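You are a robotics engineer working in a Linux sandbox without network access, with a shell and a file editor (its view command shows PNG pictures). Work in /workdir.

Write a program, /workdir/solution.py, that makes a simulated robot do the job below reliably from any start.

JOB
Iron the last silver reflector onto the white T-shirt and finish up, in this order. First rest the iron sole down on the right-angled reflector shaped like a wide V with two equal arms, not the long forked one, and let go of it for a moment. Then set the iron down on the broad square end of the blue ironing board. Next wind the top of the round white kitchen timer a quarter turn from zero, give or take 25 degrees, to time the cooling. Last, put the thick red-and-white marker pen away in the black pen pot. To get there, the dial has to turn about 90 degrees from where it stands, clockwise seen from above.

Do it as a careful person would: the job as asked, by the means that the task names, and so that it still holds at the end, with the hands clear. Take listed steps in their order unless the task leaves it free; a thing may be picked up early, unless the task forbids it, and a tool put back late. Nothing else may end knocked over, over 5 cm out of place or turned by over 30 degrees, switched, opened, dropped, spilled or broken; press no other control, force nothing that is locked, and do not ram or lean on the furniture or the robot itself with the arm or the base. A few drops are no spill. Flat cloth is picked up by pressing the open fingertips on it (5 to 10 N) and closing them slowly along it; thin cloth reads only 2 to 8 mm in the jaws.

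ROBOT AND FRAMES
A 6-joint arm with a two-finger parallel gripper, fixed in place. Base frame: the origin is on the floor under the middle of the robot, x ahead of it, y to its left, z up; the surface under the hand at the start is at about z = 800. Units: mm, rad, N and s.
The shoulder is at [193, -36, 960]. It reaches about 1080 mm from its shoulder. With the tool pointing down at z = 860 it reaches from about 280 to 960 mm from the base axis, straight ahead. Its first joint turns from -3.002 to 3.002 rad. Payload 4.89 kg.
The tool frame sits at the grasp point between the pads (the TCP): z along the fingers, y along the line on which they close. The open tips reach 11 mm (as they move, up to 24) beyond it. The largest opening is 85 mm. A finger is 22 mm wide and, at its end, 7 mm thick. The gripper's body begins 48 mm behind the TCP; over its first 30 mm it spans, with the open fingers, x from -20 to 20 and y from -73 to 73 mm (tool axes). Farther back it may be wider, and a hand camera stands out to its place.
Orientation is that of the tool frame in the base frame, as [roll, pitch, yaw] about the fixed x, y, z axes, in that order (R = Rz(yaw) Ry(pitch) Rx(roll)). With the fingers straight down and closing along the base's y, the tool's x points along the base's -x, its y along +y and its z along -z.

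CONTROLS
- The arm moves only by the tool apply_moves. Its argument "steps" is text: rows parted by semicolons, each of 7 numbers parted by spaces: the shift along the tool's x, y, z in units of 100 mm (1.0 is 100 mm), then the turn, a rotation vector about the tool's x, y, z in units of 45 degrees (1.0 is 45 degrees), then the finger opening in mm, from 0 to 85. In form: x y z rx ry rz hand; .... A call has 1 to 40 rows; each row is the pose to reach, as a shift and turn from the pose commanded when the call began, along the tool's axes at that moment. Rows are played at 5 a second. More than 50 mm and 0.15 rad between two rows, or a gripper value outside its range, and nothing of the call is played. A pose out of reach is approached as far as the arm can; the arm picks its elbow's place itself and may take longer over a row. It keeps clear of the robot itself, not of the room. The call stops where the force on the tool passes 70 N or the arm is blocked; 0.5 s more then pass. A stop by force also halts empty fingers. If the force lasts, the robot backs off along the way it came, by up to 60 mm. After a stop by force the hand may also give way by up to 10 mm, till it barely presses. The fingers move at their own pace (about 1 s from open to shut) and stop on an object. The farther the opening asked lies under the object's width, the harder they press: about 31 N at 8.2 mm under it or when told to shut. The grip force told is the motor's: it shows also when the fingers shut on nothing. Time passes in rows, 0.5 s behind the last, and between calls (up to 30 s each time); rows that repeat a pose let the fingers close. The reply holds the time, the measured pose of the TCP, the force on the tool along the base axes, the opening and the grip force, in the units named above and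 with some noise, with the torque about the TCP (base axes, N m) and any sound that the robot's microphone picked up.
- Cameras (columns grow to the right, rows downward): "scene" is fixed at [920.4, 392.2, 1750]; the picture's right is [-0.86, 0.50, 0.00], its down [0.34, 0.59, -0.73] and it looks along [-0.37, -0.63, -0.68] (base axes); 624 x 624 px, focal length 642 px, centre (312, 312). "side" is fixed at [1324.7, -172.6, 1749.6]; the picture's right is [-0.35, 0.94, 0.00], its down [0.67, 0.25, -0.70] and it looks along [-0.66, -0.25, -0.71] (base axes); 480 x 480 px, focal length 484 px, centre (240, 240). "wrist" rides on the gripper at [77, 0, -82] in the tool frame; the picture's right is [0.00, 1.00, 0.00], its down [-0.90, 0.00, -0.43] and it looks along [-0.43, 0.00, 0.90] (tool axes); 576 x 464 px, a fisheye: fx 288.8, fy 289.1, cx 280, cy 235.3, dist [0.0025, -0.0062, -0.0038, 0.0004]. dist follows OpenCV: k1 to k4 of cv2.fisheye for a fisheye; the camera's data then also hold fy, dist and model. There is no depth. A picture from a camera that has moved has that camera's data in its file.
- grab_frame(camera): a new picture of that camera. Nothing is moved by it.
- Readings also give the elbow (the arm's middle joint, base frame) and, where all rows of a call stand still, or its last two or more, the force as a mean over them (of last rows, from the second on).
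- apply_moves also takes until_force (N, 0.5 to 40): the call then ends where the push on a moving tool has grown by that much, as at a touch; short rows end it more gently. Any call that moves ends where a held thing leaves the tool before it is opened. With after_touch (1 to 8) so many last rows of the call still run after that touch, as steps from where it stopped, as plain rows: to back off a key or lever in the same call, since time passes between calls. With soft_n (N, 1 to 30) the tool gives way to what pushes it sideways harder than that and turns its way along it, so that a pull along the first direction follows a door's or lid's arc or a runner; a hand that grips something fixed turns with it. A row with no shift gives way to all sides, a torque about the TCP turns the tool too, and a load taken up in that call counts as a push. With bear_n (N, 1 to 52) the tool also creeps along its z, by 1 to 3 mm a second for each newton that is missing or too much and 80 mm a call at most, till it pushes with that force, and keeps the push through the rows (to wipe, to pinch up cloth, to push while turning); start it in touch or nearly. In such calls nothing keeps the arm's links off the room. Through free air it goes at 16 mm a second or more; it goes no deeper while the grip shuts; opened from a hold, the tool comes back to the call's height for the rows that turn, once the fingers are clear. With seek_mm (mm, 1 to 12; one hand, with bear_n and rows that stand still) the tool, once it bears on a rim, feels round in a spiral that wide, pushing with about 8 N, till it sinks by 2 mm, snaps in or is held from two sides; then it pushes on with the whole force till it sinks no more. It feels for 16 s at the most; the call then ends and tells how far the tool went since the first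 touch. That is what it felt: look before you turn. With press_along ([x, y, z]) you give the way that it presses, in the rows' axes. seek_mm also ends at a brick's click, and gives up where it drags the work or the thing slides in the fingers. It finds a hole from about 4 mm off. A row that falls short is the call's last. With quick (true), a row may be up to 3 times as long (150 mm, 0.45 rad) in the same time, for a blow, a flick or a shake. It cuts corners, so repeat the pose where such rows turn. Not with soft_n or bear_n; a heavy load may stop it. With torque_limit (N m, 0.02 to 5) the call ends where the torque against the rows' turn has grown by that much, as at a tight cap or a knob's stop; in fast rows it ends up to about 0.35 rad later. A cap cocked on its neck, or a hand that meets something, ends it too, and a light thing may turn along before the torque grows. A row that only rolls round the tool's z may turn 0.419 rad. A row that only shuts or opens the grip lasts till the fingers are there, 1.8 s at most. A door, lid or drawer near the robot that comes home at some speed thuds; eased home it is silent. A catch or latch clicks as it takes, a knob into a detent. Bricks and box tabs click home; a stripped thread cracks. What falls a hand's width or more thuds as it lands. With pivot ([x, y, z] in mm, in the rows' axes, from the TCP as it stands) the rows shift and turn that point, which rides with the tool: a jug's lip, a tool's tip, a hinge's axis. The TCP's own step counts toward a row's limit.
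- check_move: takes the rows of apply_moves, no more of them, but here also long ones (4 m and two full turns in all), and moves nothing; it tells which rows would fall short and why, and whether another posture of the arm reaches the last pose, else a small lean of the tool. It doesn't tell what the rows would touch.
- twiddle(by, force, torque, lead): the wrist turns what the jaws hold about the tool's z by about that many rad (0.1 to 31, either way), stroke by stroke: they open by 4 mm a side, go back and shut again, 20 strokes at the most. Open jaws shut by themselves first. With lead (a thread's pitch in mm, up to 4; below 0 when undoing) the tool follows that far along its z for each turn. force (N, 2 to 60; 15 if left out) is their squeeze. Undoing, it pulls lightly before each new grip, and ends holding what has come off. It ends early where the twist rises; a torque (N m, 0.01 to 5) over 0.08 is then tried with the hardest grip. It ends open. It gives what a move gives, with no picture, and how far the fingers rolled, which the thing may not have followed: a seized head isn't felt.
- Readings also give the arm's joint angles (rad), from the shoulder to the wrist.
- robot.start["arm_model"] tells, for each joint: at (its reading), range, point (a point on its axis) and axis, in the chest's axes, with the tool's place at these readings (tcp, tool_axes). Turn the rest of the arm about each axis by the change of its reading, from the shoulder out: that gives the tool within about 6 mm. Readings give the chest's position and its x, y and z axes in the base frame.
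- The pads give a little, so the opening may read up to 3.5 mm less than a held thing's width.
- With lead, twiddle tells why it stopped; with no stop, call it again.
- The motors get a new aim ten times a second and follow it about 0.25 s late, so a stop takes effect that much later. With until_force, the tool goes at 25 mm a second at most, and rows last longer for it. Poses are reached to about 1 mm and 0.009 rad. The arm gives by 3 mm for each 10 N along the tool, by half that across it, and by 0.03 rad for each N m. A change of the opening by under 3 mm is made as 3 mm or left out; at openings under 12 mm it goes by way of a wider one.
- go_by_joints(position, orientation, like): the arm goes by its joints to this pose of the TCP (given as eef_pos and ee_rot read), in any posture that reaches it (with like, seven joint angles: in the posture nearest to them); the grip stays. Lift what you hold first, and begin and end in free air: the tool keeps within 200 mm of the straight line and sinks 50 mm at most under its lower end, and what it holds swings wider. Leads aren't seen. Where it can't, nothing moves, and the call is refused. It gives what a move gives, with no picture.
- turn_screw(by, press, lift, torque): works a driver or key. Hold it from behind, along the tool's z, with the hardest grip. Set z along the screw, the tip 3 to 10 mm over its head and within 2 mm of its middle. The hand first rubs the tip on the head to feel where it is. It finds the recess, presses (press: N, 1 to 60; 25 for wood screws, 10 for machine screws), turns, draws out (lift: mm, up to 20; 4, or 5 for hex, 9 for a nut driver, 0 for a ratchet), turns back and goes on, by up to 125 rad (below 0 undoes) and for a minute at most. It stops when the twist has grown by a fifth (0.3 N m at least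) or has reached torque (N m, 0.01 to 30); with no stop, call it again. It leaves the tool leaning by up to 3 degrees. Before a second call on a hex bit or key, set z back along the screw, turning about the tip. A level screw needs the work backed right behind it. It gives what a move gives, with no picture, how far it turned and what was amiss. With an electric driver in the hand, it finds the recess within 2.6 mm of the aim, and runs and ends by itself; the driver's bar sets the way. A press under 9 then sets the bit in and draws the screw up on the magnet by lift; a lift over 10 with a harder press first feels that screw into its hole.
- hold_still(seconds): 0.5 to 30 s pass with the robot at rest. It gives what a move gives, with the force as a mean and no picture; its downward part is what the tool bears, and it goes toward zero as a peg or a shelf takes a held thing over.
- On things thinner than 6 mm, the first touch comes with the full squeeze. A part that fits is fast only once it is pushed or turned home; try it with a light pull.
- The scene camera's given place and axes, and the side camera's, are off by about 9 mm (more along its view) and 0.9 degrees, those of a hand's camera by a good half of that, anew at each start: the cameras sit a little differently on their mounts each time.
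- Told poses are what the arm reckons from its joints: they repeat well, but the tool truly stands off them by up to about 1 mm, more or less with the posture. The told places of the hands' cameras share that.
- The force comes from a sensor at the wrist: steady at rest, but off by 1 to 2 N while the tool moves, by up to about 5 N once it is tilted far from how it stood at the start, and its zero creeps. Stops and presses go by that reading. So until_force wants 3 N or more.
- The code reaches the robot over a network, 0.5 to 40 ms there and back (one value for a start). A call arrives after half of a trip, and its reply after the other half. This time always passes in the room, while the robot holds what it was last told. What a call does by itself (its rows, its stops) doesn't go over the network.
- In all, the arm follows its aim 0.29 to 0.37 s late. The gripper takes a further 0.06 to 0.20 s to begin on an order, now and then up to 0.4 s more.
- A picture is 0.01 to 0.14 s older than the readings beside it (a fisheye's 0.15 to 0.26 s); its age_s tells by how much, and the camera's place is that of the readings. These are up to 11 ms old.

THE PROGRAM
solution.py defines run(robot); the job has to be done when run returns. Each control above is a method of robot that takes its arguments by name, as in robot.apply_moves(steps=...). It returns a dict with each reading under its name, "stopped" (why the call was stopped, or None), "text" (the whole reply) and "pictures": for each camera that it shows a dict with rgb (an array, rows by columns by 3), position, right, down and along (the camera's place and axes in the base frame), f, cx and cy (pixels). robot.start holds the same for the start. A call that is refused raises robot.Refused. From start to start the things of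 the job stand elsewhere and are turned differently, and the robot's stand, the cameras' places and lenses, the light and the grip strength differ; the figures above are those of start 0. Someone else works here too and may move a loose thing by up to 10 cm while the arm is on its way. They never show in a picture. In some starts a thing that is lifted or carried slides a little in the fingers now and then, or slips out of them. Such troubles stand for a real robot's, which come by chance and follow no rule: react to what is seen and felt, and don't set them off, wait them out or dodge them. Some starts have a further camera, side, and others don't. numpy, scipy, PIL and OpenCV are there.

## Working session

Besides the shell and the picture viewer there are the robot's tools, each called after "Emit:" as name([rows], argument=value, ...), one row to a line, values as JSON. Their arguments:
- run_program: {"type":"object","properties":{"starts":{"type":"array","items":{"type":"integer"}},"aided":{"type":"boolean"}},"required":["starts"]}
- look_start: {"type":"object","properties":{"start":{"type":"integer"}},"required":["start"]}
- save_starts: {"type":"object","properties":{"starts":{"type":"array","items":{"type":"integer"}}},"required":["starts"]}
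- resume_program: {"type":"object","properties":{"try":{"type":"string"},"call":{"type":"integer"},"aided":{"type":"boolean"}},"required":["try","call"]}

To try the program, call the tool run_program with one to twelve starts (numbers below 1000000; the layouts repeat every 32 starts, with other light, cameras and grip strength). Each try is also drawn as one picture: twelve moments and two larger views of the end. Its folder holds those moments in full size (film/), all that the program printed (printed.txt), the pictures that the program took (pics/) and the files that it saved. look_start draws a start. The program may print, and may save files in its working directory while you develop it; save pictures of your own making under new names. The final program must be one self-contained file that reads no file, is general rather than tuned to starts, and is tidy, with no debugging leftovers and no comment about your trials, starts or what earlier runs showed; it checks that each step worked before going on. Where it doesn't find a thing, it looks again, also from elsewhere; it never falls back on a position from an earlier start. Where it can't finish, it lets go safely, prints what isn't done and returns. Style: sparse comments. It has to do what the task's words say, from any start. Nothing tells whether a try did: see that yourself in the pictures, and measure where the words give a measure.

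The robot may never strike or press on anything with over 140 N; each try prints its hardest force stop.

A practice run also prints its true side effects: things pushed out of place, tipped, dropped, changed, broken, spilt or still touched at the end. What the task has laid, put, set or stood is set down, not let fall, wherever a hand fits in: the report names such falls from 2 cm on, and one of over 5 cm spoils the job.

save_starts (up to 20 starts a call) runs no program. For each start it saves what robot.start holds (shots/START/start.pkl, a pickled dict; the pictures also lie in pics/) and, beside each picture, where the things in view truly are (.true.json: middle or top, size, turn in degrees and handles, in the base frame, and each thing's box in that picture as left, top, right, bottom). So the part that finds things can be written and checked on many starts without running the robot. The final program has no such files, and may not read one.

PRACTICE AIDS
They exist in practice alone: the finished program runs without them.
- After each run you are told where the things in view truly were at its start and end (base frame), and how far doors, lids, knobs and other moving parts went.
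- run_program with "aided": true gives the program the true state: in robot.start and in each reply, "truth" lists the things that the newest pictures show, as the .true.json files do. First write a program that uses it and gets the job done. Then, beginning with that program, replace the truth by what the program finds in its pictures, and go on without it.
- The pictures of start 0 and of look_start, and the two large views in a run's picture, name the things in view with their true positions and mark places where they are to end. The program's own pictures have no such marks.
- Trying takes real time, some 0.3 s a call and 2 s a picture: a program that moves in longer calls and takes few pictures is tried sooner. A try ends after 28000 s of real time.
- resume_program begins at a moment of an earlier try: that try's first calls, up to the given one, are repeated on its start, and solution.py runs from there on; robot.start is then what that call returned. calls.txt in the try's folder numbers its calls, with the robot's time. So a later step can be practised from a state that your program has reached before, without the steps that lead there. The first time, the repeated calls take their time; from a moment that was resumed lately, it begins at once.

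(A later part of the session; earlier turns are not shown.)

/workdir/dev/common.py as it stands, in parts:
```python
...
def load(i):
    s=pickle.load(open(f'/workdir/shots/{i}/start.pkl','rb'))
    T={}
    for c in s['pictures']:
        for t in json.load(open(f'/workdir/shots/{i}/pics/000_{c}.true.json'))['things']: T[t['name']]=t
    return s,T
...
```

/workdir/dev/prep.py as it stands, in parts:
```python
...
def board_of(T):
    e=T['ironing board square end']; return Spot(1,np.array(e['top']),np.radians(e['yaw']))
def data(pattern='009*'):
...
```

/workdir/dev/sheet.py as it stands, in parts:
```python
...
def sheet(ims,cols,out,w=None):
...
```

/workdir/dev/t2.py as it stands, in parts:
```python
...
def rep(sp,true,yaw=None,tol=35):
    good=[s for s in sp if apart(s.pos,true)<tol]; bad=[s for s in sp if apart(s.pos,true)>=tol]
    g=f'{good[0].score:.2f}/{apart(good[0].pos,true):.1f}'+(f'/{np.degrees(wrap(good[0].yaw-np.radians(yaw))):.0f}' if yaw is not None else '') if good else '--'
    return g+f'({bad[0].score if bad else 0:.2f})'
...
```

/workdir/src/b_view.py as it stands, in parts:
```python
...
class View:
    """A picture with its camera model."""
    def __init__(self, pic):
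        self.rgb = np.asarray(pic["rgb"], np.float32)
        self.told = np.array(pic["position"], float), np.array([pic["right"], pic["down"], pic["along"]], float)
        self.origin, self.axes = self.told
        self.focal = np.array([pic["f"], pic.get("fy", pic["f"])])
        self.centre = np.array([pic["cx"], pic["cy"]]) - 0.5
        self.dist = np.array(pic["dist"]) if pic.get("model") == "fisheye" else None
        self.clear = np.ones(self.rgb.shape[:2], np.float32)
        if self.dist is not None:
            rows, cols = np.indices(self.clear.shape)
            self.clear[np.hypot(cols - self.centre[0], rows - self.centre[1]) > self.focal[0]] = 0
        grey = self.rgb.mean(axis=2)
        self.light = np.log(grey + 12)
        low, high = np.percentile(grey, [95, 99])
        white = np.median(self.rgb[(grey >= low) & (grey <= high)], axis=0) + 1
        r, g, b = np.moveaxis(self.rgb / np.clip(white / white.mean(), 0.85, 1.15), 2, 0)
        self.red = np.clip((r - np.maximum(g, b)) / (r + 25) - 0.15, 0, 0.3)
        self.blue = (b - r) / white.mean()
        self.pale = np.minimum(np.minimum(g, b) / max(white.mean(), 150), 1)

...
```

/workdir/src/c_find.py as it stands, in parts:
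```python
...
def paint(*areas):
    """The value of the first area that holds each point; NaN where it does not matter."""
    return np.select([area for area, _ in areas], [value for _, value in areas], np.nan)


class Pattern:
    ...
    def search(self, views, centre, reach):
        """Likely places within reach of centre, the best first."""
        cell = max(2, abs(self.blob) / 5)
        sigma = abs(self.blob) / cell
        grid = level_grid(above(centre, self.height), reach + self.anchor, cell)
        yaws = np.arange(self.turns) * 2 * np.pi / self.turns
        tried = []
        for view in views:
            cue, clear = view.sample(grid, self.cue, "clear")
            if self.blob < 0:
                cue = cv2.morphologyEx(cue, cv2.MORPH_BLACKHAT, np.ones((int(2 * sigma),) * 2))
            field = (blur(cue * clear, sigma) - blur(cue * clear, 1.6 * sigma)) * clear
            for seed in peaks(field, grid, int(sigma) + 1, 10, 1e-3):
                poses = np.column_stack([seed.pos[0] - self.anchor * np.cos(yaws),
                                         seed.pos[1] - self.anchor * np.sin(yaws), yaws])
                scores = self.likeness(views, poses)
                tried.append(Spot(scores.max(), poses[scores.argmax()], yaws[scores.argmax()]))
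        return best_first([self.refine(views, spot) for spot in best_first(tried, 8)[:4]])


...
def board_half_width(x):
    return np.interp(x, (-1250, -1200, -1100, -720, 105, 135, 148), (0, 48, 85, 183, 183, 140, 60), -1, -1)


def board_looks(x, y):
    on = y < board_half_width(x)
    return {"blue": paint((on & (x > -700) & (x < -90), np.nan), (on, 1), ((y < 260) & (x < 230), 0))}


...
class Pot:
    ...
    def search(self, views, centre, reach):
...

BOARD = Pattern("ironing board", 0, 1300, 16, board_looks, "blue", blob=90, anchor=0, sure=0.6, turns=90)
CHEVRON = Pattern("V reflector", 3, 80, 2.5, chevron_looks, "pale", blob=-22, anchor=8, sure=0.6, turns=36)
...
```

```bash
cd /workdir && cat dev/lib.py dev/build.sh dev/e2.py dev/e6.py
```

```text
import numpy as np
import cv2
from scipy.spatial.transform import Rotation

UP = np.array([0.0, 0.0, 1.0])

def unit(v):
    return np.asarray(v, float) / np.linalg.norm(v)

def wrap(a):
    return (a + np.pi) % (2 * np.pi) - np.pi

def heading(a):
    return np.array([np.cos(a), np.sin(a), 0.0])

def spin(axis, angle):
    return cv2.Rodrigues(np.asarray(axis, float) * angle)[0]

def hand_down(yaw, pitch=0.0, roll=0.0):
    """Tool axes with the camera side toward yaw; pitch swings the fingers toward the camera side."""
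    x = heading(yaw)
    y = np.cross(-UP, x)
    return spin(x, roll) @ spin(y, pitch) @ np.column_stack([x, y, -UP])

class Arm:
    def __init__(self, start):
        model = start["arm_model"]
        p = np.array(model["point"])
        side = np.array(model["axis"][1])
        flat = lambda d: np.linalg.norm(d - side * (d @ side))
        self.root = np.array(start["chest position"]) + p[0]
        self.upper, self.fore = flat(p[3] - p[1]), flat(p[4] - p[3])
        self.offset = (p[6] - p[0]) @ side
        self.wrist = (p[5] - p[6]) @ model["axis"][5]
        self.tool = (model["tcp"] - p[5]) @ model["axis"][6]
        self.limits = np.delete(np.array(model["range"]), 2, axis=0)

    def joints(self, pos, rot, bend=0.25):
        c = pos - self.tool * rot[:, 2] - self.root
        r = np.hypot(c[0], c[1])
        if r < self.offset + 20:
            return None
        q1 = np.arctan2(c[1], c[0]) - np.arcsin(self.offset / r)
        u, v = heading(q1), heading(q1 + np.pi / 2)
        q5 = np.arccos(np.clip(rot[:, 2] @ v, -1, 1))
        if np.sin(q5) < 0.2:
            return None
        w = unit(np.cross(rot[:, 2], v))
        c = c - self.wrist * w
        cos3 = ((c @ u) ** 2 + c[2] ** 2 - self.upper ** 2 - self.fore ** 2) / (2 * self.upper * self.fore)
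        if not -1 < cos3 < np.cos(bend):
            return None
        q3 = np.arccos(cos3)
        q2 = np.arctan2(c @ u, c[2]) - np.arctan2(self.fore * np.sin(q3), self.upper + self.fore * cos3)
        q4 = q2 + q3 + np.arctan2(w[2], w @ u)
        q6 = np.arctan2(w @ rot[:, 1], -w @ rot[:, 0])
        q = np.array([q1, q2, q3, q4, q5, q6])
        return q if np.all((q > self.limits[:, 0] + 0.03) & (q < self.limits[:, 1] - 0.03)) else None

    def pose(self, q):
        u, v = heading(q[0]), heading(q[0] + np.pi / 2)
        link = lambda a: u * np.sin(a) + UP * np.cos(a)
        w = link(q[1] + q[2] - q[3] + np.pi / 2)
        z = v * np.cos(q[4]) + np.cross(v, w) * np.sin(q[4])
        x = -w * np.cos(q[5]) - np.cross(z, w) * np.sin(q[5])
        pos = (self.root + self.upper * link(q[1]) + self.fore * link(q[1] + q[2])
               + self.offset * v + self.wrist * w + self.tool * z)
        return pos, np.column_stack([x, np.cross(z, x), z])

class Hand:
    def __init__(self, robot):
        self.robot = robot
        self.arm = Arm(robot.start)
        self.grip = 85.0
        self.note(robot.start)
        self.log=[]

    def note(self, reply):
        self.reply = reply
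        self.pos = np.array(reply["eef_pos"], float)
        self.rot = Rotation.from_euler("xyz", reply["ee_rot"]).as_matrix()
        self.q = np.delete(np.array(reply["joint angles"], float), 2)
        self.force = np.array(reply["contact_force"], float)
        self.torque = np.array(reply["wrist_torque"], float)
        self.opening = reply["opening"]
        return reply

    def play(self, poses, **options):
        for k in range(0, len(poses), 40):
            rows = []
            for pos, rot in poses[k:k + 40]:
                shift = self.rot.T @ (pos - self.pos) / 100
                turn = Rotation.from_matrix(self.rot.T @ rot).as_rotvec() / (np.pi / 4)
                rows.append(" ".join(f"{x:.5f}" for x in (*shift, *turn, self.grip)))
            reply = self.note(self.robot.apply_moves(steps="; ".join(rows), **options))
            if reply["stopped"]:
                break
        return reply

    def pace(self, path, step, turn):
        for n in range(1, 400):
            t = np.arange(n + 1) / n
            poses = [path(s) for s in 0.5 * t + 0.5 * t * t * (3 - 2 * t)]
            if all(np.linalg.norm(b[0] - a[0]) <= step and np.trace(a[1].T @ b[1]) >= 1 + 2 * np.cos(turn)
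                   for a, b in zip(poses, poses[1:])):
                break
        return poses[1:]

    def line(self, pos, rot=None, step=40, turn=0.12, rest=0, **options):
        p0, r0 = self.pos, self.rot
        vec = Rotation.from_matrix((r0 if rot is None else rot) @ r0.T).as_rotvec()
        poses = self.pace(lambda s: (p0 + s * (pos - p0), spin(vec, s) @ r0), step, turn)
        return self.play(poses + poses[-1:] * rest, **options)

    def swing(self, pos, rot, step=44, turn=0.13):
        q0, q1 = self.q, self.arm.joints(pos, rot)
        if q1 is None:
            print('unreachable', pos); return None
        return self.play(self.pace(lambda s: self.arm.pose(q0 + s * (q1 - q0)), step, turn))

    def jaws(self, width, rows=1):
        self.grip = width
        return self.play([(self.pos, self.rot)] * rows)

    def snap(self, cam='wrist', tag=''):
        r = self.robot.grab_frame(camera=cam)
        self.log.append(dict(tag=tag, cam=cam, pic=r['pictures'][cam], pos=self.pos, rot=self.rot, truth=r.get('truth'), opening=self.opening))
        return r

    def say(self, tag):
        r=self.reply
        print(tag, 't',r['t'], r['eef_pos'], r['ee_rot'], 'F', r['contact_force'], 'T', r['wrist_torque'], 'open', r['opening'], r['gripper_force'], r['stopped'], {k:v for k,v in r.items() if k not in ('t','eef_pos','ee_rot','contact_force','wrist_torque','opening','gripper_force','stopped','text','pictures','truth','joint angles','elbow','chest position','chest axes','arm_model') and not k.startswith('joints allow')})

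    def dump(self):
        import pickle
        pickle.dump(self.log, open('log.pkl', 'wb'))

def look_pose(target, dist, rot):
    cam = np.array([77., 0, -82]); ax = unit([-0.2, 0, 0.98])
    return np.asarray(target, float) - rot @ (cam + ax * dist), rot

class View:
    def __init__(self, pic):
        self.rgb = np.asarray(pic["rgb"]).astype(np.float32)
        self.origin = np.array(pic["position"], float)
        self.axes = np.array([pic["right"], pic["down"], pic["along"]], float)
        self.focal = np.array([pic["f"], pic.get("fy", pic["f"])])
        self.centre = np.array([pic["cx"], pic["cy"]]) - 0.5
        self.dist = np.array(pic["dist"]) if pic.get("model") == "fisheye" else None

    def bend(self, angle):
        return 1 + sum(k * angle ** (2 * i + 2) for i, k in enumerate(self.dist))

    def pixel(self, points):
        c = (np.asarray(points, float) - self.origin) @ self.axes.T
        if self.dist is None:
            flat = c[..., :2] / np.maximum(c[..., 2:], 1e-3)
        else:
            r = np.maximum(np.linalg.norm(c[..., :2], axis=-1, keepdims=True), 1e-9)
            angle = np.arctan2(r, c[..., 2:])
            flat = c[..., :2] / r * angle * self.bend(np.minimum(angle, 1.4))
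        return flat * self.focal + self.centre

    def ray(self, pixels):
        flat = (np.asarray(pixels, float) - self.centre) / self.focal
        r = np.maximum(np.linalg.norm(flat, axis=-1, keepdims=True), 1e-9)
        angle = np.arctan(r)
        if self.dist is not None:
            for _ in range(6):
                angle = r / self.bend(angle)
        return np.concatenate([flat / r * np.sin(angle), np.cos(angle)], axis=-1) @ self.axes

    def drop(self, pixels, z):
        d = self.ray(pixels)
        return self.origin + d * (z - self.origin[2]) / np.minimum(d[..., 2:], -1e-3)

    def sample(self, points, image=None, fill=0):
        px = self.pixel(points).astype(np.float32)
        return cv2.remap(self.rgb if image is None else image, px[..., 0], px[..., 1], cv2.INTER_LINEAR, borderValue=(fill,) * 4)
#!/bin/bash
# build.sh [dev]: lines starting with "#D " are switched on in a dev build and removed otherwise
cd /workdir
cat src/*.py | sed -E 's/^( *)#D /\1/' > dev/sol.py
if [ "$1" = dev ]; then cp dev/sol.py solution.py; elif [ "$1" = final ]; then cat src/*.py | grep -vE '^ *#D ' > solution.py; fi
def truth(h, tag='', cam='scene'):
    r=h.snap(cam, tag)
    T={t['name']: t for t in r['truth']}
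    return T
def show(h,tag,name='iron'):
    h.say(tag); t=truth(h,tag).get(name); print('    ',t and {k:t.get(k) for k in ('centre','yaw','tilt','foot_top_z','handles')}); return t
def run(robot):
    h = Hand(robot)
    T = {t['name']: t for t in robot.start['truth']}
    g = np.array(T['iron']['handles'][0]); yaw=np.radians(T['iron']['yaw'])
    az = np.arctan2(g[1], g[0]-60)
    best=None
    for roll in range(-36,37,2):
        for p in range(-40,41,5):
            for f in (0,1):
                R=hand_down(yaw+f*np.pi,np.radians(p),np.radians(roll))
                cost=abs(roll)*2+p*p/50
                if p<-30: continue
                if best and cost>=best[0]: continue
                if all(h.arm.joints(x,R,0.2) is not None for x in (g,g-R[:,2]*70,g+UP*40-heading(az)*15)): best=(cost,f,p,roll,R)
    print(best[:4]); _,f,p,roll,R=best
    h.swing(g-R[:,2]*70+UP*70-heading(az)*60,R); h.say('high')
    h.line(g-R[:,2]*70,R); h.say('pre'); h.snap(tag='pre')
    h.grip=65
    h.line(g,R,step=10); show(h,'at'); h.snap(tag='at')
    h.jaws(0,2); show(h,'closed'); h.snap(tag='closed')
    h.line(g+UP*40-heading(az)*15,R,step=8,rest=3); show(h,'lifted'); h.snap(tag='lifted')
    R=hand_down(yaw+f*np.pi,np.radians(p))
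    q=h.arm.root+heading(az)*850; q[2]=g[2]+45
    if h.arm.joints(q,R) is None: print('no')
    h.line(q,R,step=20,turn=.06,rest=3); show(h,'level'); h.snap(tag='level')
    h.note(robot.hold_still(seconds=5)); show(h,'held')
    c=np.array(T['chevron reflector']['centre']); c[2]=q[2]
    h.line(c,R,step=30,rest=3); show(h,'over')
    h.line(c-UP*60,R,step=3,until_force=8); show(h,'down'); print(h.reply['text'])
    h.jaws(65,2); show(h,'open'); h.snap(tag='open')
    h.line(h.pos-R[:,2]*70,step=15); show(h,'away'); h.snap(tag='away')
    h.dump()
CAM=np.array([77.,0,-82]); SIGHT=unit([-0.3,0,0.95])
def viewpoint(h,target,dist,floor,yaw=None):
    best=(1e9,None,None)
    for y in ([yaw] if yaw is not None else np.radians(np.arange(0,360,20))):
        for p in np.arange(-0.3,1.01,0.15):
            for r in (-0.4,-0.2,0,0.2,0.4):
                R=hand_down(y,p,r); d=R@SIGHT; pos=target-dist*d-R@CAM
                c=np.arccos(-d[2])**2*3+0.3*r*r+0.2*p*p
                if c>best[0] or pos[2]<floor: continue
                q=h.arm.joints(pos,R)
                if q is None or q[2]>2.5: continue
                c+=0.1*np.abs(q-h.q).max()
                if c<best[0]: best=(c,pos,R)
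    return best[1:]
def run(robot):
    h = Hand(robot)
    T = {t['name']: t for t in robot.start['truth']}
    def snap(tag):
        r=h.snap(tag=tag); T.update({t['name']: t for t in r['truth']})
        l=h.log[-1]; l['T']=dict(T); l['pic']=dict(l['pic']); l['pic']['rgb']=cv2.imencode('.png',l['pic']['rgb'])[1]
    def look(target,dist,floor,tag,yaw=None):
        p,R=viewpoint(h,np.array(target,float),dist,floor,yaw)
        if p is None: print('none',tag); return
        r=h.swing(p,R)
        if r['stopped'] or np.linalg.norm(h.pos-p)>5: print(tag,r['stopped'],p,h.pos)
        snap(tag)
    e=T['ironing board square end']; by=np.radians(e['yaw']); B=lambda x,y: np.array(e['top'])+spin(UP,by)@[x,y,0]
    for (x,y,d,tw) in ((0,-380,400,-0.7),(-200,-120,380,0.7),(-450,-380,420,-0.6),(-750,-300,420,0.7)):
        t=B(x,y); look(t,d,1020,'survey',np.arctan2(t[1],t[0]-60)+np.pi+tw)
    look(np.array(T['iron']['centre'])+[0,0,53],270,1040,'iron')
    look(np.array(T['iron']['centre'])+[0,0,53],235,1020,'iron')
    look(T['chevron reflector']['centre'],330,1020,'chevron')
    if 'laundry marker' in T: look(T['laundry marker']['centre'],260,950,'marker')
    if 'dial' in T:
        look(T['dial']['centre'],220,940,'timer')
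        d=np.array(T['dial']['centre']); az=np.arctan2(d[1],d[0]-60)
        for a in (-2.1,0,2.1)[::1 if h.q[5]>0 else -1]:
            y=az+np.pi-.3+a; p=d+heading(y)*35; p[2]=932
            q=h.arm.joints(p,hand_down(y,-0.45))
            if q is not None and q[2]<2.65:
                h.swing(p,hand_down(y,-0.45)); snap('side')
            else: print('no side',a)
    if 'pen pot' in T: look(T['pen pot']['centre'],240,960,'pot')
    h.dump()
```

```bash
cd /workdir && cat dev/e3.py dev/e5.py dev/prep.py dev/common.py dev/t2.py dev/sheet.py
```

```text
def show(h,tag,*names,cam='wrist'):
    h.say(tag); T={t['name']: t for t in h.snap(cam, tag)['truth']}
    for n in names:
        t=T.get(n); print('    ',n,t and {k:t.get(k) for k in ('centre','yaw','tilt','foot_top_z','now') if k in t})
def run(robot):
    h = Hand(robot)
    T = {t['name']: t for t in robot.start['truth']}
    d=np.array(T['dial']['centre']); az=np.arctan2(d[1],d[0]-60); d[2]=858
    R=hand_down(az+np.pi+0.6)
    h.swing(d+UP*80,R); show(h,'above','dial','kitchen timer')
    h.line(d,R,step=15); h.say('at')
    h.jaws(50,2); show(h,'closed','dial','kitchen timer')
    for k in (1,2,3):
        h.line(d,spin(UP,-k*np.pi/6)@R,turn=.08,rest=2); show(h,'turn','dial','kitchen timer')
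    print(h.reply['text'])
    h.jaws(85,2); h.line(h.pos+UP*150); show(h,'up','dial','kitchen timer')
    print(robot.hold_still(seconds=20)['text'][-200:]); show(h,'wait','dial','kitchen timer')
    m=np.array(T['laundry marker']['centre']); yaw=np.radians(T['laundry marker']['yaw']); az=np.arctan2(m[1],m[0]-60)
    be=np.radians(45)
    c=[]
    for y in (yaw,yaw+np.pi):
        R=hand_down(y,be); p=m-heading(y)*55; p[2]=826
        q=h.arm.joints(p,R)
        if q is not None: c.append((abs(q[5])+3*max(0,q[2]-2.3),y,R,p))
    _,y,R,p=min(c,key=lambda t:t[0])
    h.grip=50
    h.swing(p+UP*150,R); show(h,'mhigh','laundry marker')
    h.line(p+UP*20,R); h.jaws(28)
    h.line(p-UP*10,R,step=1.5,until_force=4); show(h,'touch','laundry marker')
    h.line(h.pos+UP*3,R); h.jaws(0,2); show(h,'closed','laundry marker')
    h.line(h.pos+UP*220,R); show(h,'lift','laundry marker')
    pot=np.array(T['pen pot']['centre']); az=np.arctan2(pot[1],pot[0]-60)
    R=hand_down(az+np.pi+np.sign(-h.q[5])*1.2,be-np.pi/2)
    tip=np.array([np.cos(be),0,np.sin(be)])*122+np.array([-np.sin(be),0,np.cos(be)])*16
    pot[2]=930
    h.swing(pot-R@tip,R); show(h,'overpot','laundry marker','pen pot'); h.snap('scene')
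    pot[2]=825
    h.line(pot-R@tip,R,step=12); show(h,'in','laundry marker','pen pot')
    h.line(h.pos-UP*30,R,step=1.5,until_force=3); show(h,'bottom','laundry marker','pen pot'); h.snap('scene')
    h.jaws(45,3); show(h,'open','laundry marker','pen pot')
    h.line(h.pos-R[:,2]*50+UP*40,step=10); show(h,'away','laundry marker','pen pot')
    h.dump()
def show(h,tag,*names,cam='wrist'):
    T={t['name']: t for t in h.snap(cam, tag)['truth']}
    print(tag,h.reply['t'],h.pos,h.force,h.opening,h.reply['gripper_force'],T['dial']['now'],T['kitchen timer']['yaw'],T['kitchen timer']['centre'],h.reply['stopped'])
def run(robot):
    h = Hand(robot)
    T = {t['name']: t for t in robot.start['truth']}
    d=np.array(T['dial']['centre']); az=np.arctan2(d[1],d[0]-60); d[2]=857
    R=hand_down(az+np.pi+0.6)
    h.swing(d+UP*80,R); show(h,'above')
    for n,tn,off in ((18,.08,0),(18,.14,0),(18,.03,0),(26,.14,0),(18,.14,4),(34,.14,0)):
        h.line(d+R[:,0]*off,R,step=15)
        h.jaws(45,2)
        h.play([(h.pos,R)]*5,bear_n=n); show(h,f'bear {n} {tn} {off}')
        h.line(h.pos,spin(UP,-np.radians(55))@R,turn=tn,bear_n=n); show(h,'   turn')
        h.jaws(85,2)
import sys; sys.path.insert(0,'/workdir/dev')
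from common import *; from sol import *; from sheet import sheet
def board_of(T):
    e=T['ironing board square end']; return Spot(1,np.array(e['top']),np.radians(e['yaw']))
def data(pattern='009*'):
    f='/workdir/dev/cal.pkl'; C=pickle.load(open(f,'rb')) if os.path.exists(f) else {}
    for n,L in logs(pattern):
        def mk(l,err):
            v=View(l['pic'])
            if l['cam']=='wrist': v.remount(err); v.hide_gripper(l['pos'],l['rot'],l['opening'])
            return v
        if n not in C:
            b=board_of(L[-1]['T'])
            C[n]=mount_error([mk(l,np.zeros(6)) for l in L if l['tag']=='survey'],b.pos+spin(UP,b.yaw)@[-400,-300,0]); pickle.dump(C,open(f,'wb'))
        for l in L: l['v']=mk(l,C[n])
        yield n,L,L[-1]['T']
def grid(im,x0,y0,S,step):
    im=np.ascontiguousarray(im[...,::-1].clip(0,255).astype(np.uint8))
    for a in range(-1500,1500,step):
        x=int((a-x0)*S); cv2.line(im,(x,0),(x,im.shape[0]),(0,130,0),1); cv2.putText(im,str(a),(x+2,12),0,.4,(0,255,255))
        y=int((y0-a)*S); cv2.line(im,(0,y),(im.shape[1],y),(0,130,0),1); cv2.putText(im,str(a),(2,y-2),0,.4,(0,255,255))
    return im
import pickle,json,numpy as np,glob,os
def load(i):
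    s=pickle.load(open(f'/workdir/shots/{i}/start.pkl','rb'))
    T={}
    for c in s['pictures']:
        for t in json.load(open(f'/workdir/shots/{i}/pics/000_{c}.true.json'))['things']: T[t['name']]=t
    return s,T
def logs(pattern):
    import cv2
    for d in sorted(glob.glob('/workdir/runs/'+pattern)):
        if not os.path.exists(d+'/log.pkl'): continue
        L=pickle.load(open(d+'/log.pkl','rb'))
        for l in L:
            if l['pic']['rgb'].ndim<3: l['pic']['rgb']=cv2.imdecode(l['pic']['rgb'],1)
        yield d.split('/')[-1],L
from prep import *
import time
def rep(sp,true,yaw=None,tol=35):
    good=[s for s in sp if apart(s.pos,true)<tol]; bad=[s for s in sp if apart(s.pos,true)>=tol]
    g=f'{good[0].score:.2f}/{apart(good[0].pos,true):.1f}'+(f'/{np.degrees(wrap(good[0].yaw-np.radians(yaw))):.0f}' if yaw is not None else '') if good else '--'
    return g+f'({bad[0].score if bad else 0:.2f})'
if __name__=='__main__':
  for n,L,T in data(sys.argv[1]):
    t0=time.time()
    b=board_of(T); mid=b.pos+spin(UP,b.yaw)@[-500,-250,0]
    V=lambda tag:[l['v'] for l in L if l['tag']==tag]
    s,_=load(int(n.split('start')[1])); F=[View(s['pictures'][c]) for c in ('scene','side')]
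    S=V('survey')
    print(n,'board',rep(BOARD.search(F[:1],[600,0],1300),b.pos,np.degrees(b.yaw),60),rep(BOARD.search(S,b.pos,100),b.pos,np.degrees(b.yaw)),
      'chev',rep(CHEVRON.search(S,mid,500),T['chevron reflector']['centre']),*[rep(CHEVRON.search([v],mid,500),T['chevron reflector']['centre']) for v in F+V('chevron')],
      'pot',rep(POT.search(S,mid,750),T['pen pot']['centre']),rep(POT.search(V('pot'),T['pen pot']['centre'],160),T['pen pot']['centre']))
    for P,nm,tag in ((IRON,'iron','iron'),(MARKER,'laundry marker','marker'),(TIMER,'dial','timer')):
        print('    ',tag,*[rep(P.search([v],mid,800),T[nm]['centre'],T[nm].get('yaw')) for v in F+S],'|',*[rep(P.search([v],T[nm]['centre'],160),T[nm]['centre'],T[nm].get('yaw')) for v in V(tag)])
    print('     time',round(time.time()-t0))
import sys,cv2,numpy as np
def sheet(ims,cols,out,w=None):
    if w: ims=[cv2.resize(i,(w,int(w*i.shape[0]/i.shape[1])),interpolation=cv2.INTER_AREA if w<i.shape[1] else cv2.INTER_CUBIC) for i in ims]
    H=max(i.shape[0] for i in ims);W=max(i.shape[1] for i in ims)
    rows=(len(ims)+cols-1)//cols
    S=np.zeros((rows*H,cols*W,3),np.uint8)
    for k,i in enumerate(ims):
        if i.ndim==2:i=cv2.cvtColor(i,cv2.COLOR_GRAY2BGR)
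        S[k//cols*H:k//cols*H+i.shape[0],k%cols*W:k%cols*W+i.shape[1]]=i
    cv2.imwrite(out,S)
if __name__=='__main__':
    out,cols,w=sys.argv[1],int(sys.argv[2]),int(sys.argv[3])
    ims=[]
    for f in sys.argv[4:]:
        i=cv2.imread(f); cv2.putText(i,f[-32:],(4,16),0,.55,(0,255,255),1); ims.append(i)
    sheet(ims,cols,out,w)
```

View /workdir/start0/pics/000_scene.png

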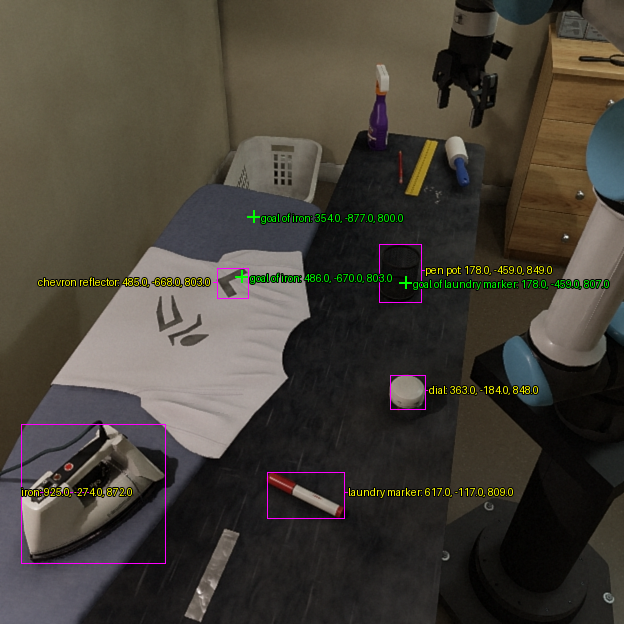

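```bash
cd /workdir && python3 dev/sheet.py pics/sc12.png 4 480 shots/{1,2,3,4,7,9,11,15,18,21,23,30}/pics/000_scene.png && python3 -c "
import json;print(json.dumps(json.load(open('shots/0/pics/000_scene.true.json'))))"
```

```text
{"time_s": 0.0, "things": [{"name": "iron", "centre": [925.0, -274.0, 872.0], "size": [220.0, 128.0, 145.0], "yaw": 24.0, "tilt": 0, "foot_top_z": [800.0, 945.0], "handles": [[905.0, -283.0, 913.0]], "box": [21, 424, 165, 563]}, {"name": "chevron reflector", "centre": [485.0, -668.0, 803.0], "corners": [[510.0, -694.0, 802.0], [514.0, -624.0, 803.0], [492.0, -623.0, 804.0], [441.0, -698.0, 806.0]], "top_z": 806.0, "own_corners": [[492.0, -623.0, 804.0], [439.0, -676.0, 805.0], [510.0, -694.0, 802.0], [510.0, -694.0, 802.0]], "lies_open": 1.0, "box": [217, 268, 248, 298]}, {"name": "ironing board square end", "top": [354.0, -877.0, 800.0], "size": [250.0, 300.0], "yaw": -135.0}, {"name": "dial", "centre": [363.0, -184.0, 848.0], "moves": "turns", "axis": [0.0, 0.0, -1.0], "pivot": [363.0, -184.0, 839.0], "now": 0.0, "shut_open": [0.0, 355.0], "box": [390, 375, 425, 409]}, {"name": "laundry marker", "centre": [617.0, -117.0, 809.0], "size": [135.0, 20.0, 18.0], "yaw": -59.0, "tilt": 0, "foot_top_z": [800.0, 818.0], "box": [267, 472, 344, 518]}, {"name": "pen pot", "centre": [178.0, -459.0, 849.0], "size": [80.0, 80.0, 98.0], "yaw": 161.0, "tilt": 0, "foot_top_z": [800.0, 898.0], "box": [379, 244, 421, 302]}]}
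```

View /workdir/pics/sc12.png

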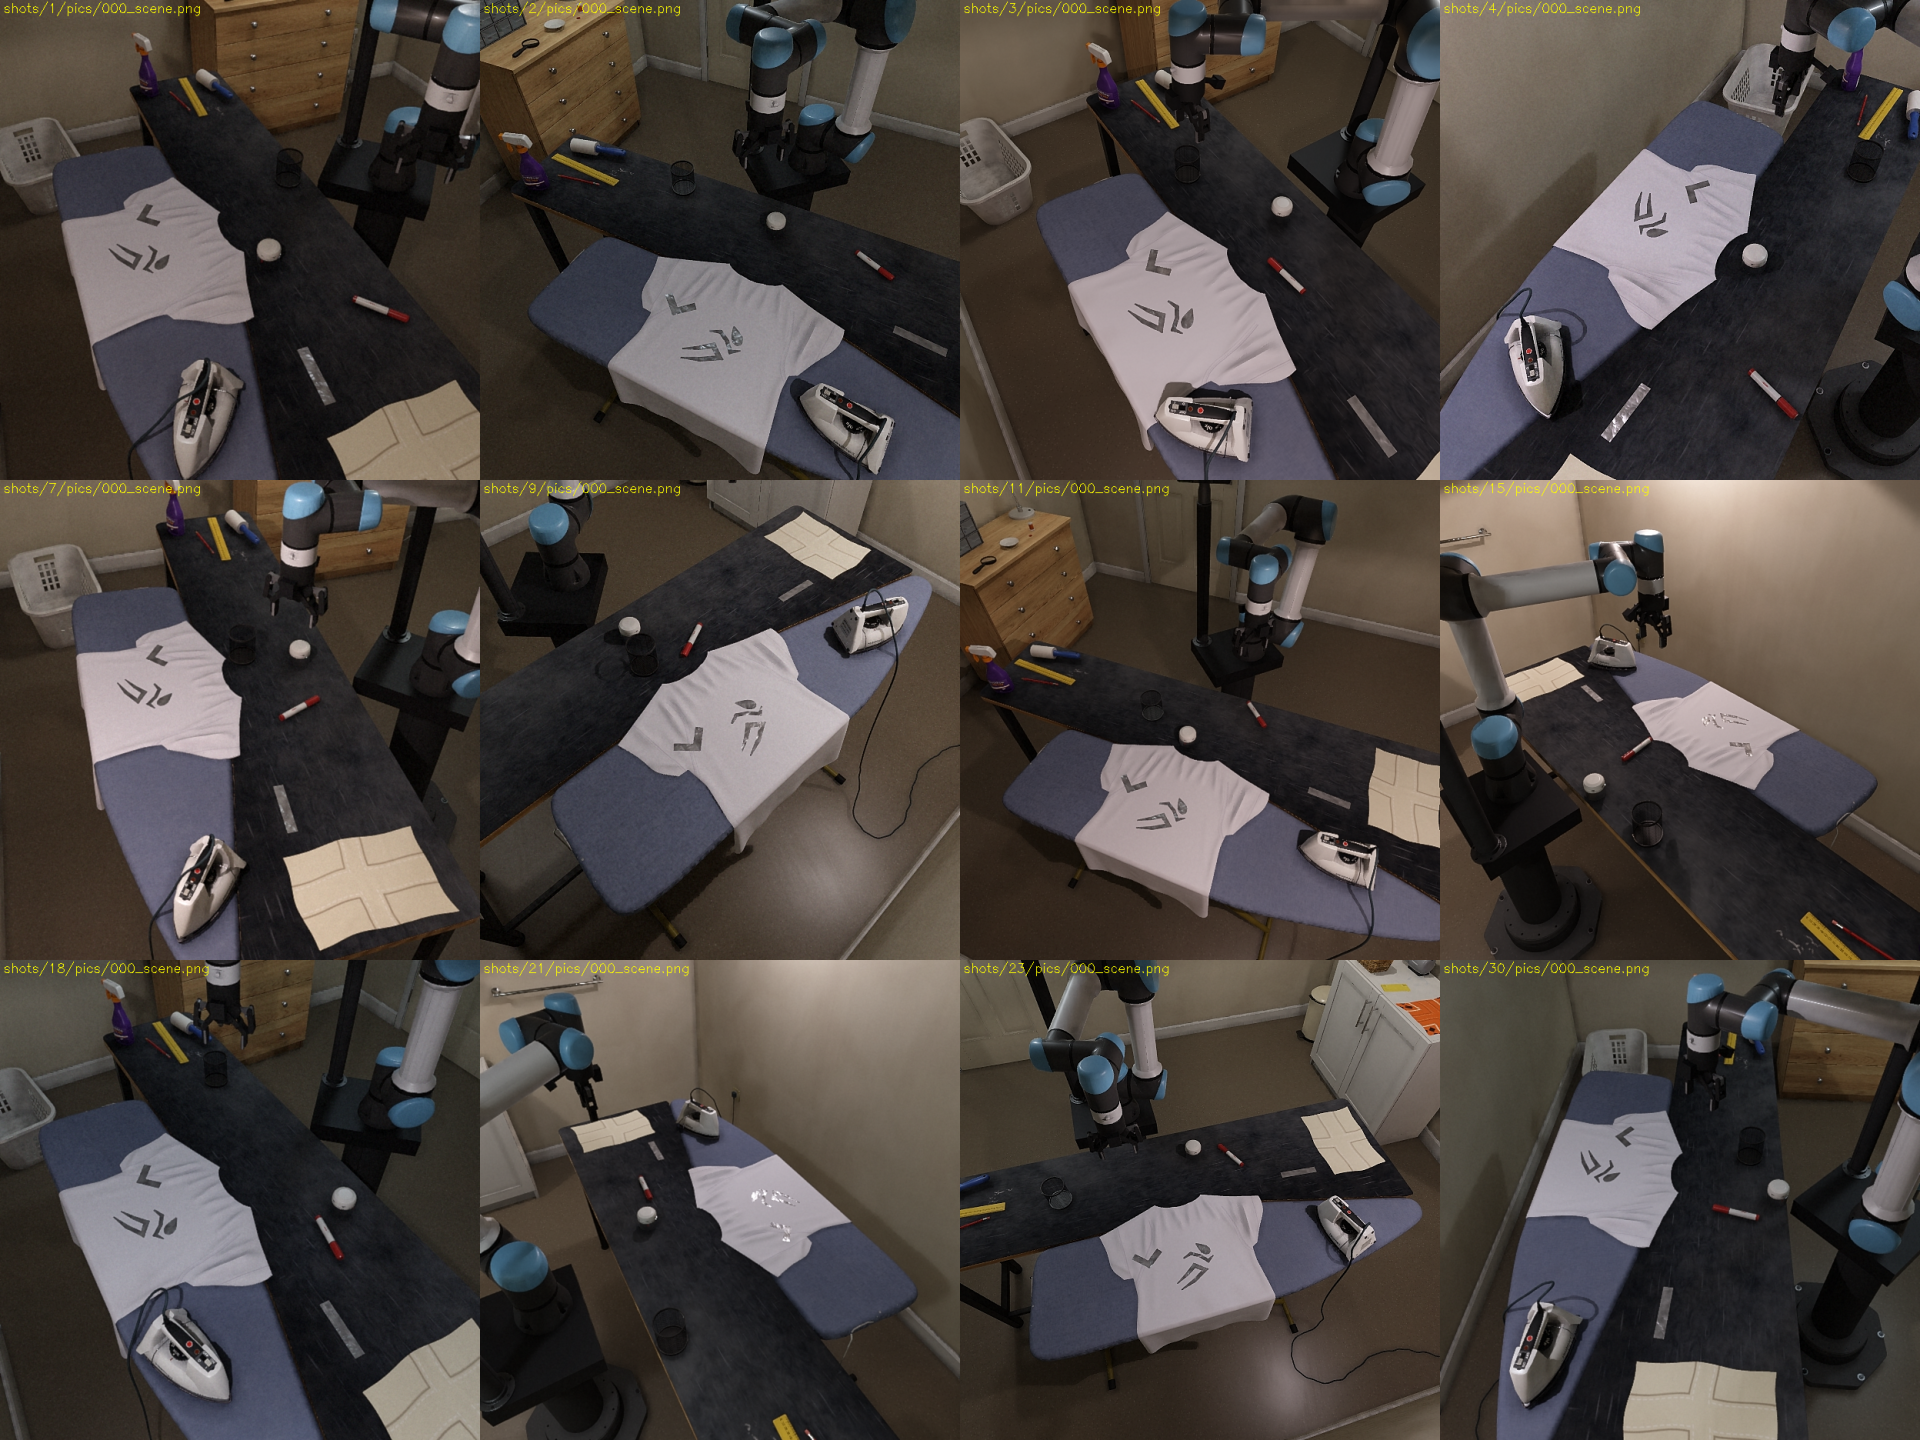

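```bash
cd /workdir && python3 - <<'E'
import re
p='src/b_view.py'; s=open(p).read()
s=s.replace("self.blue = (b - r) / white.mean()","self.blue = np.clip((b - r) / (b + 60) - 0.05, 0, 0.08)")
open(p,'w').write(s)
p='src/c_find.py'; s=open(p).read()
s=s.replace('''    on = y < board_half_width(x)
    return {"blue": paint((on & (x > -700) & (x < -90), np.nan), (on, 1), ((y < 260) & (x < 230), 0))}
''','''    on, around, middle = y < board_half_width(x), (y < 260) & (x < 230), np.abs(x + 390)
    return {"blue": paint((middle < 300, np.nan), (on, 1), (around, 0)),
            "pale": paint((on & (middle < 180), 1), (middle < 320, np.nan), (around & (x > -900), 0))}
''')
s=s.replace('board_looks, "blue", blob=90, anchor=0, sure=0.6, turns=90)','board_looks, "pale", blob=130, anchor=-390, sure=0.6)')
s=s.replace("reach + self.anchor, cell","reach + abs(self.anchor), cell")
open(p,'w').write(s)
E
dev/build.sh; cat > dev/t3.py <<'E'
from t2 import *
for i in range(40):
    s,T=load(i); b=board_of(T); t0=time.time()
    F=[View(s['pictures'][c]) for c in ('scene','side')]
    print(i,*[rep(BOARD.search(v,[500,0],1000),b.pos,np.degrees(b.yaw),120) for v in ([F[0]],[F[1]])],round(time.time()-t0,1))
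E
python3 dev/t3.py
```

```text
0 --(0.65) --(0.69) 0.5
1 0.75/42.7/-2(0.47) 0.82/7.7/-1(0.40) 0.5
2 --(0.69) --(0.71) 0.5
3 --(0.74) 0.81/26.0/-1(0.48) 0.4
4 0.83/52.5/-2(0.29) --(0.67) 0.5
5 0.80/39.8/-0(0.45) --(0.72) 0.4
6 --(0.69) 0.78/32.0/-0(0.43) 0.4
7 0.85/37.6/-1(0.49) 0.85/15.4/-1(0.35) 0.5
8 0.80/6.4/-0(0.43) 0.81/18.0/-2(0.40) 0.5
9 0.80/25.3/-1(0.38) 0.81/31.7/-2(0.41) 0.4
10 --(0.69) 0.78/14.2/-2(0.47) 0.5
11 0.84/8.7/-2(0.40) 0.82/36.0/-1(0.42) 0.5
12 0.84/9.9/-0(0.38) --(0.70) 0.5
13 0.81/11.7/-1(0.34) 0.84/15.8/-1(0.42) 0.5
14 0.79/10.5/-2(0.49) --(0.67) 0.5
15 0.82/33.7/-1(0.50) 0.85/25.0/-2(0.46) 0.5
16 --(0.70) --(0.63) 0.4
17 0.86/31.9/-2(0.45) 0.71/29.1/0(0.47) 0.5
18 0.76/16.5/0(0.48) 0.81/14.0/-1(0.48) 0.5
19 0.80/8.2/-0(0.35) --(0.69) 0.5
20 0.81/26.6/-1(0.41) 0.87/7.1/-1(0.51) 0.4
21 0.84/5.5/0(0.39) 0.82/14.4/-1(0.44) 0.5
22 0.84/10.3/1(0.40) --(0.73) 0.5
23 0.84/14.2/-0(0.46) 0.83/7.0/-1(0.41) 0.5
24 0.79/70.4/-2(0.49) 0.88/9.7/-1(0.38) 0.5
25 0.77/16.7/-0(0.43) --(0.71) 0.5
26 0.81/17.2/-3(0.36) --(0.70) 0.5
27 0.81/17.5/-2(0.41) 0.68/8.9/6(0.49) 0.5
28 --(0.68) --(0.68) 0.5
29 0.75/38.1/1(0.51) 0.82/11.9/-1(0.41) 0.6
30 0.83/15.7/-1(0.42) 0.86/3.8/-1(0.45) 0.4
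31 --(0.70) --(0.69) 0.5
32 --(0.69) --(0.65) 0.4
33 0.80/13.1/-1(0.45) 0.77/11.2/-1(0.44) 0.4
34 --(0.70) --(0.70) 0.4
35 0.84/25.4/-0(0.39) 0.81/16.5/-1(0.38) 0.5
36 --(0.68) 0.82/42.5/-1(0.40) 0.5
37 --(0.69) 0.82/13.0/-1(0.44) 0.4
38 0.73/19.3/1(0.40) 0.79/29.2/-1(0.38) 0.5
39 0.84/28.5/-1(0.33) 0.85/3.5/-2(0.39) 0.5
```

```bash
cd /workdir && cat > dev/t4.py <<'E'
from t2 import *
ims=[]
for n,L,T in data('009*'):
    if n.split('start')[1] not in ('1','15','21'): continue
    for l in L:
        if l['tag'] in('survey','chevron'): ims.append(l['pic']['rgb'][...,::-1].copy())
sheet(ims,5,'pics/sv.png',390)
E
python3 dev/t4.py
```

```text
(no output)
```

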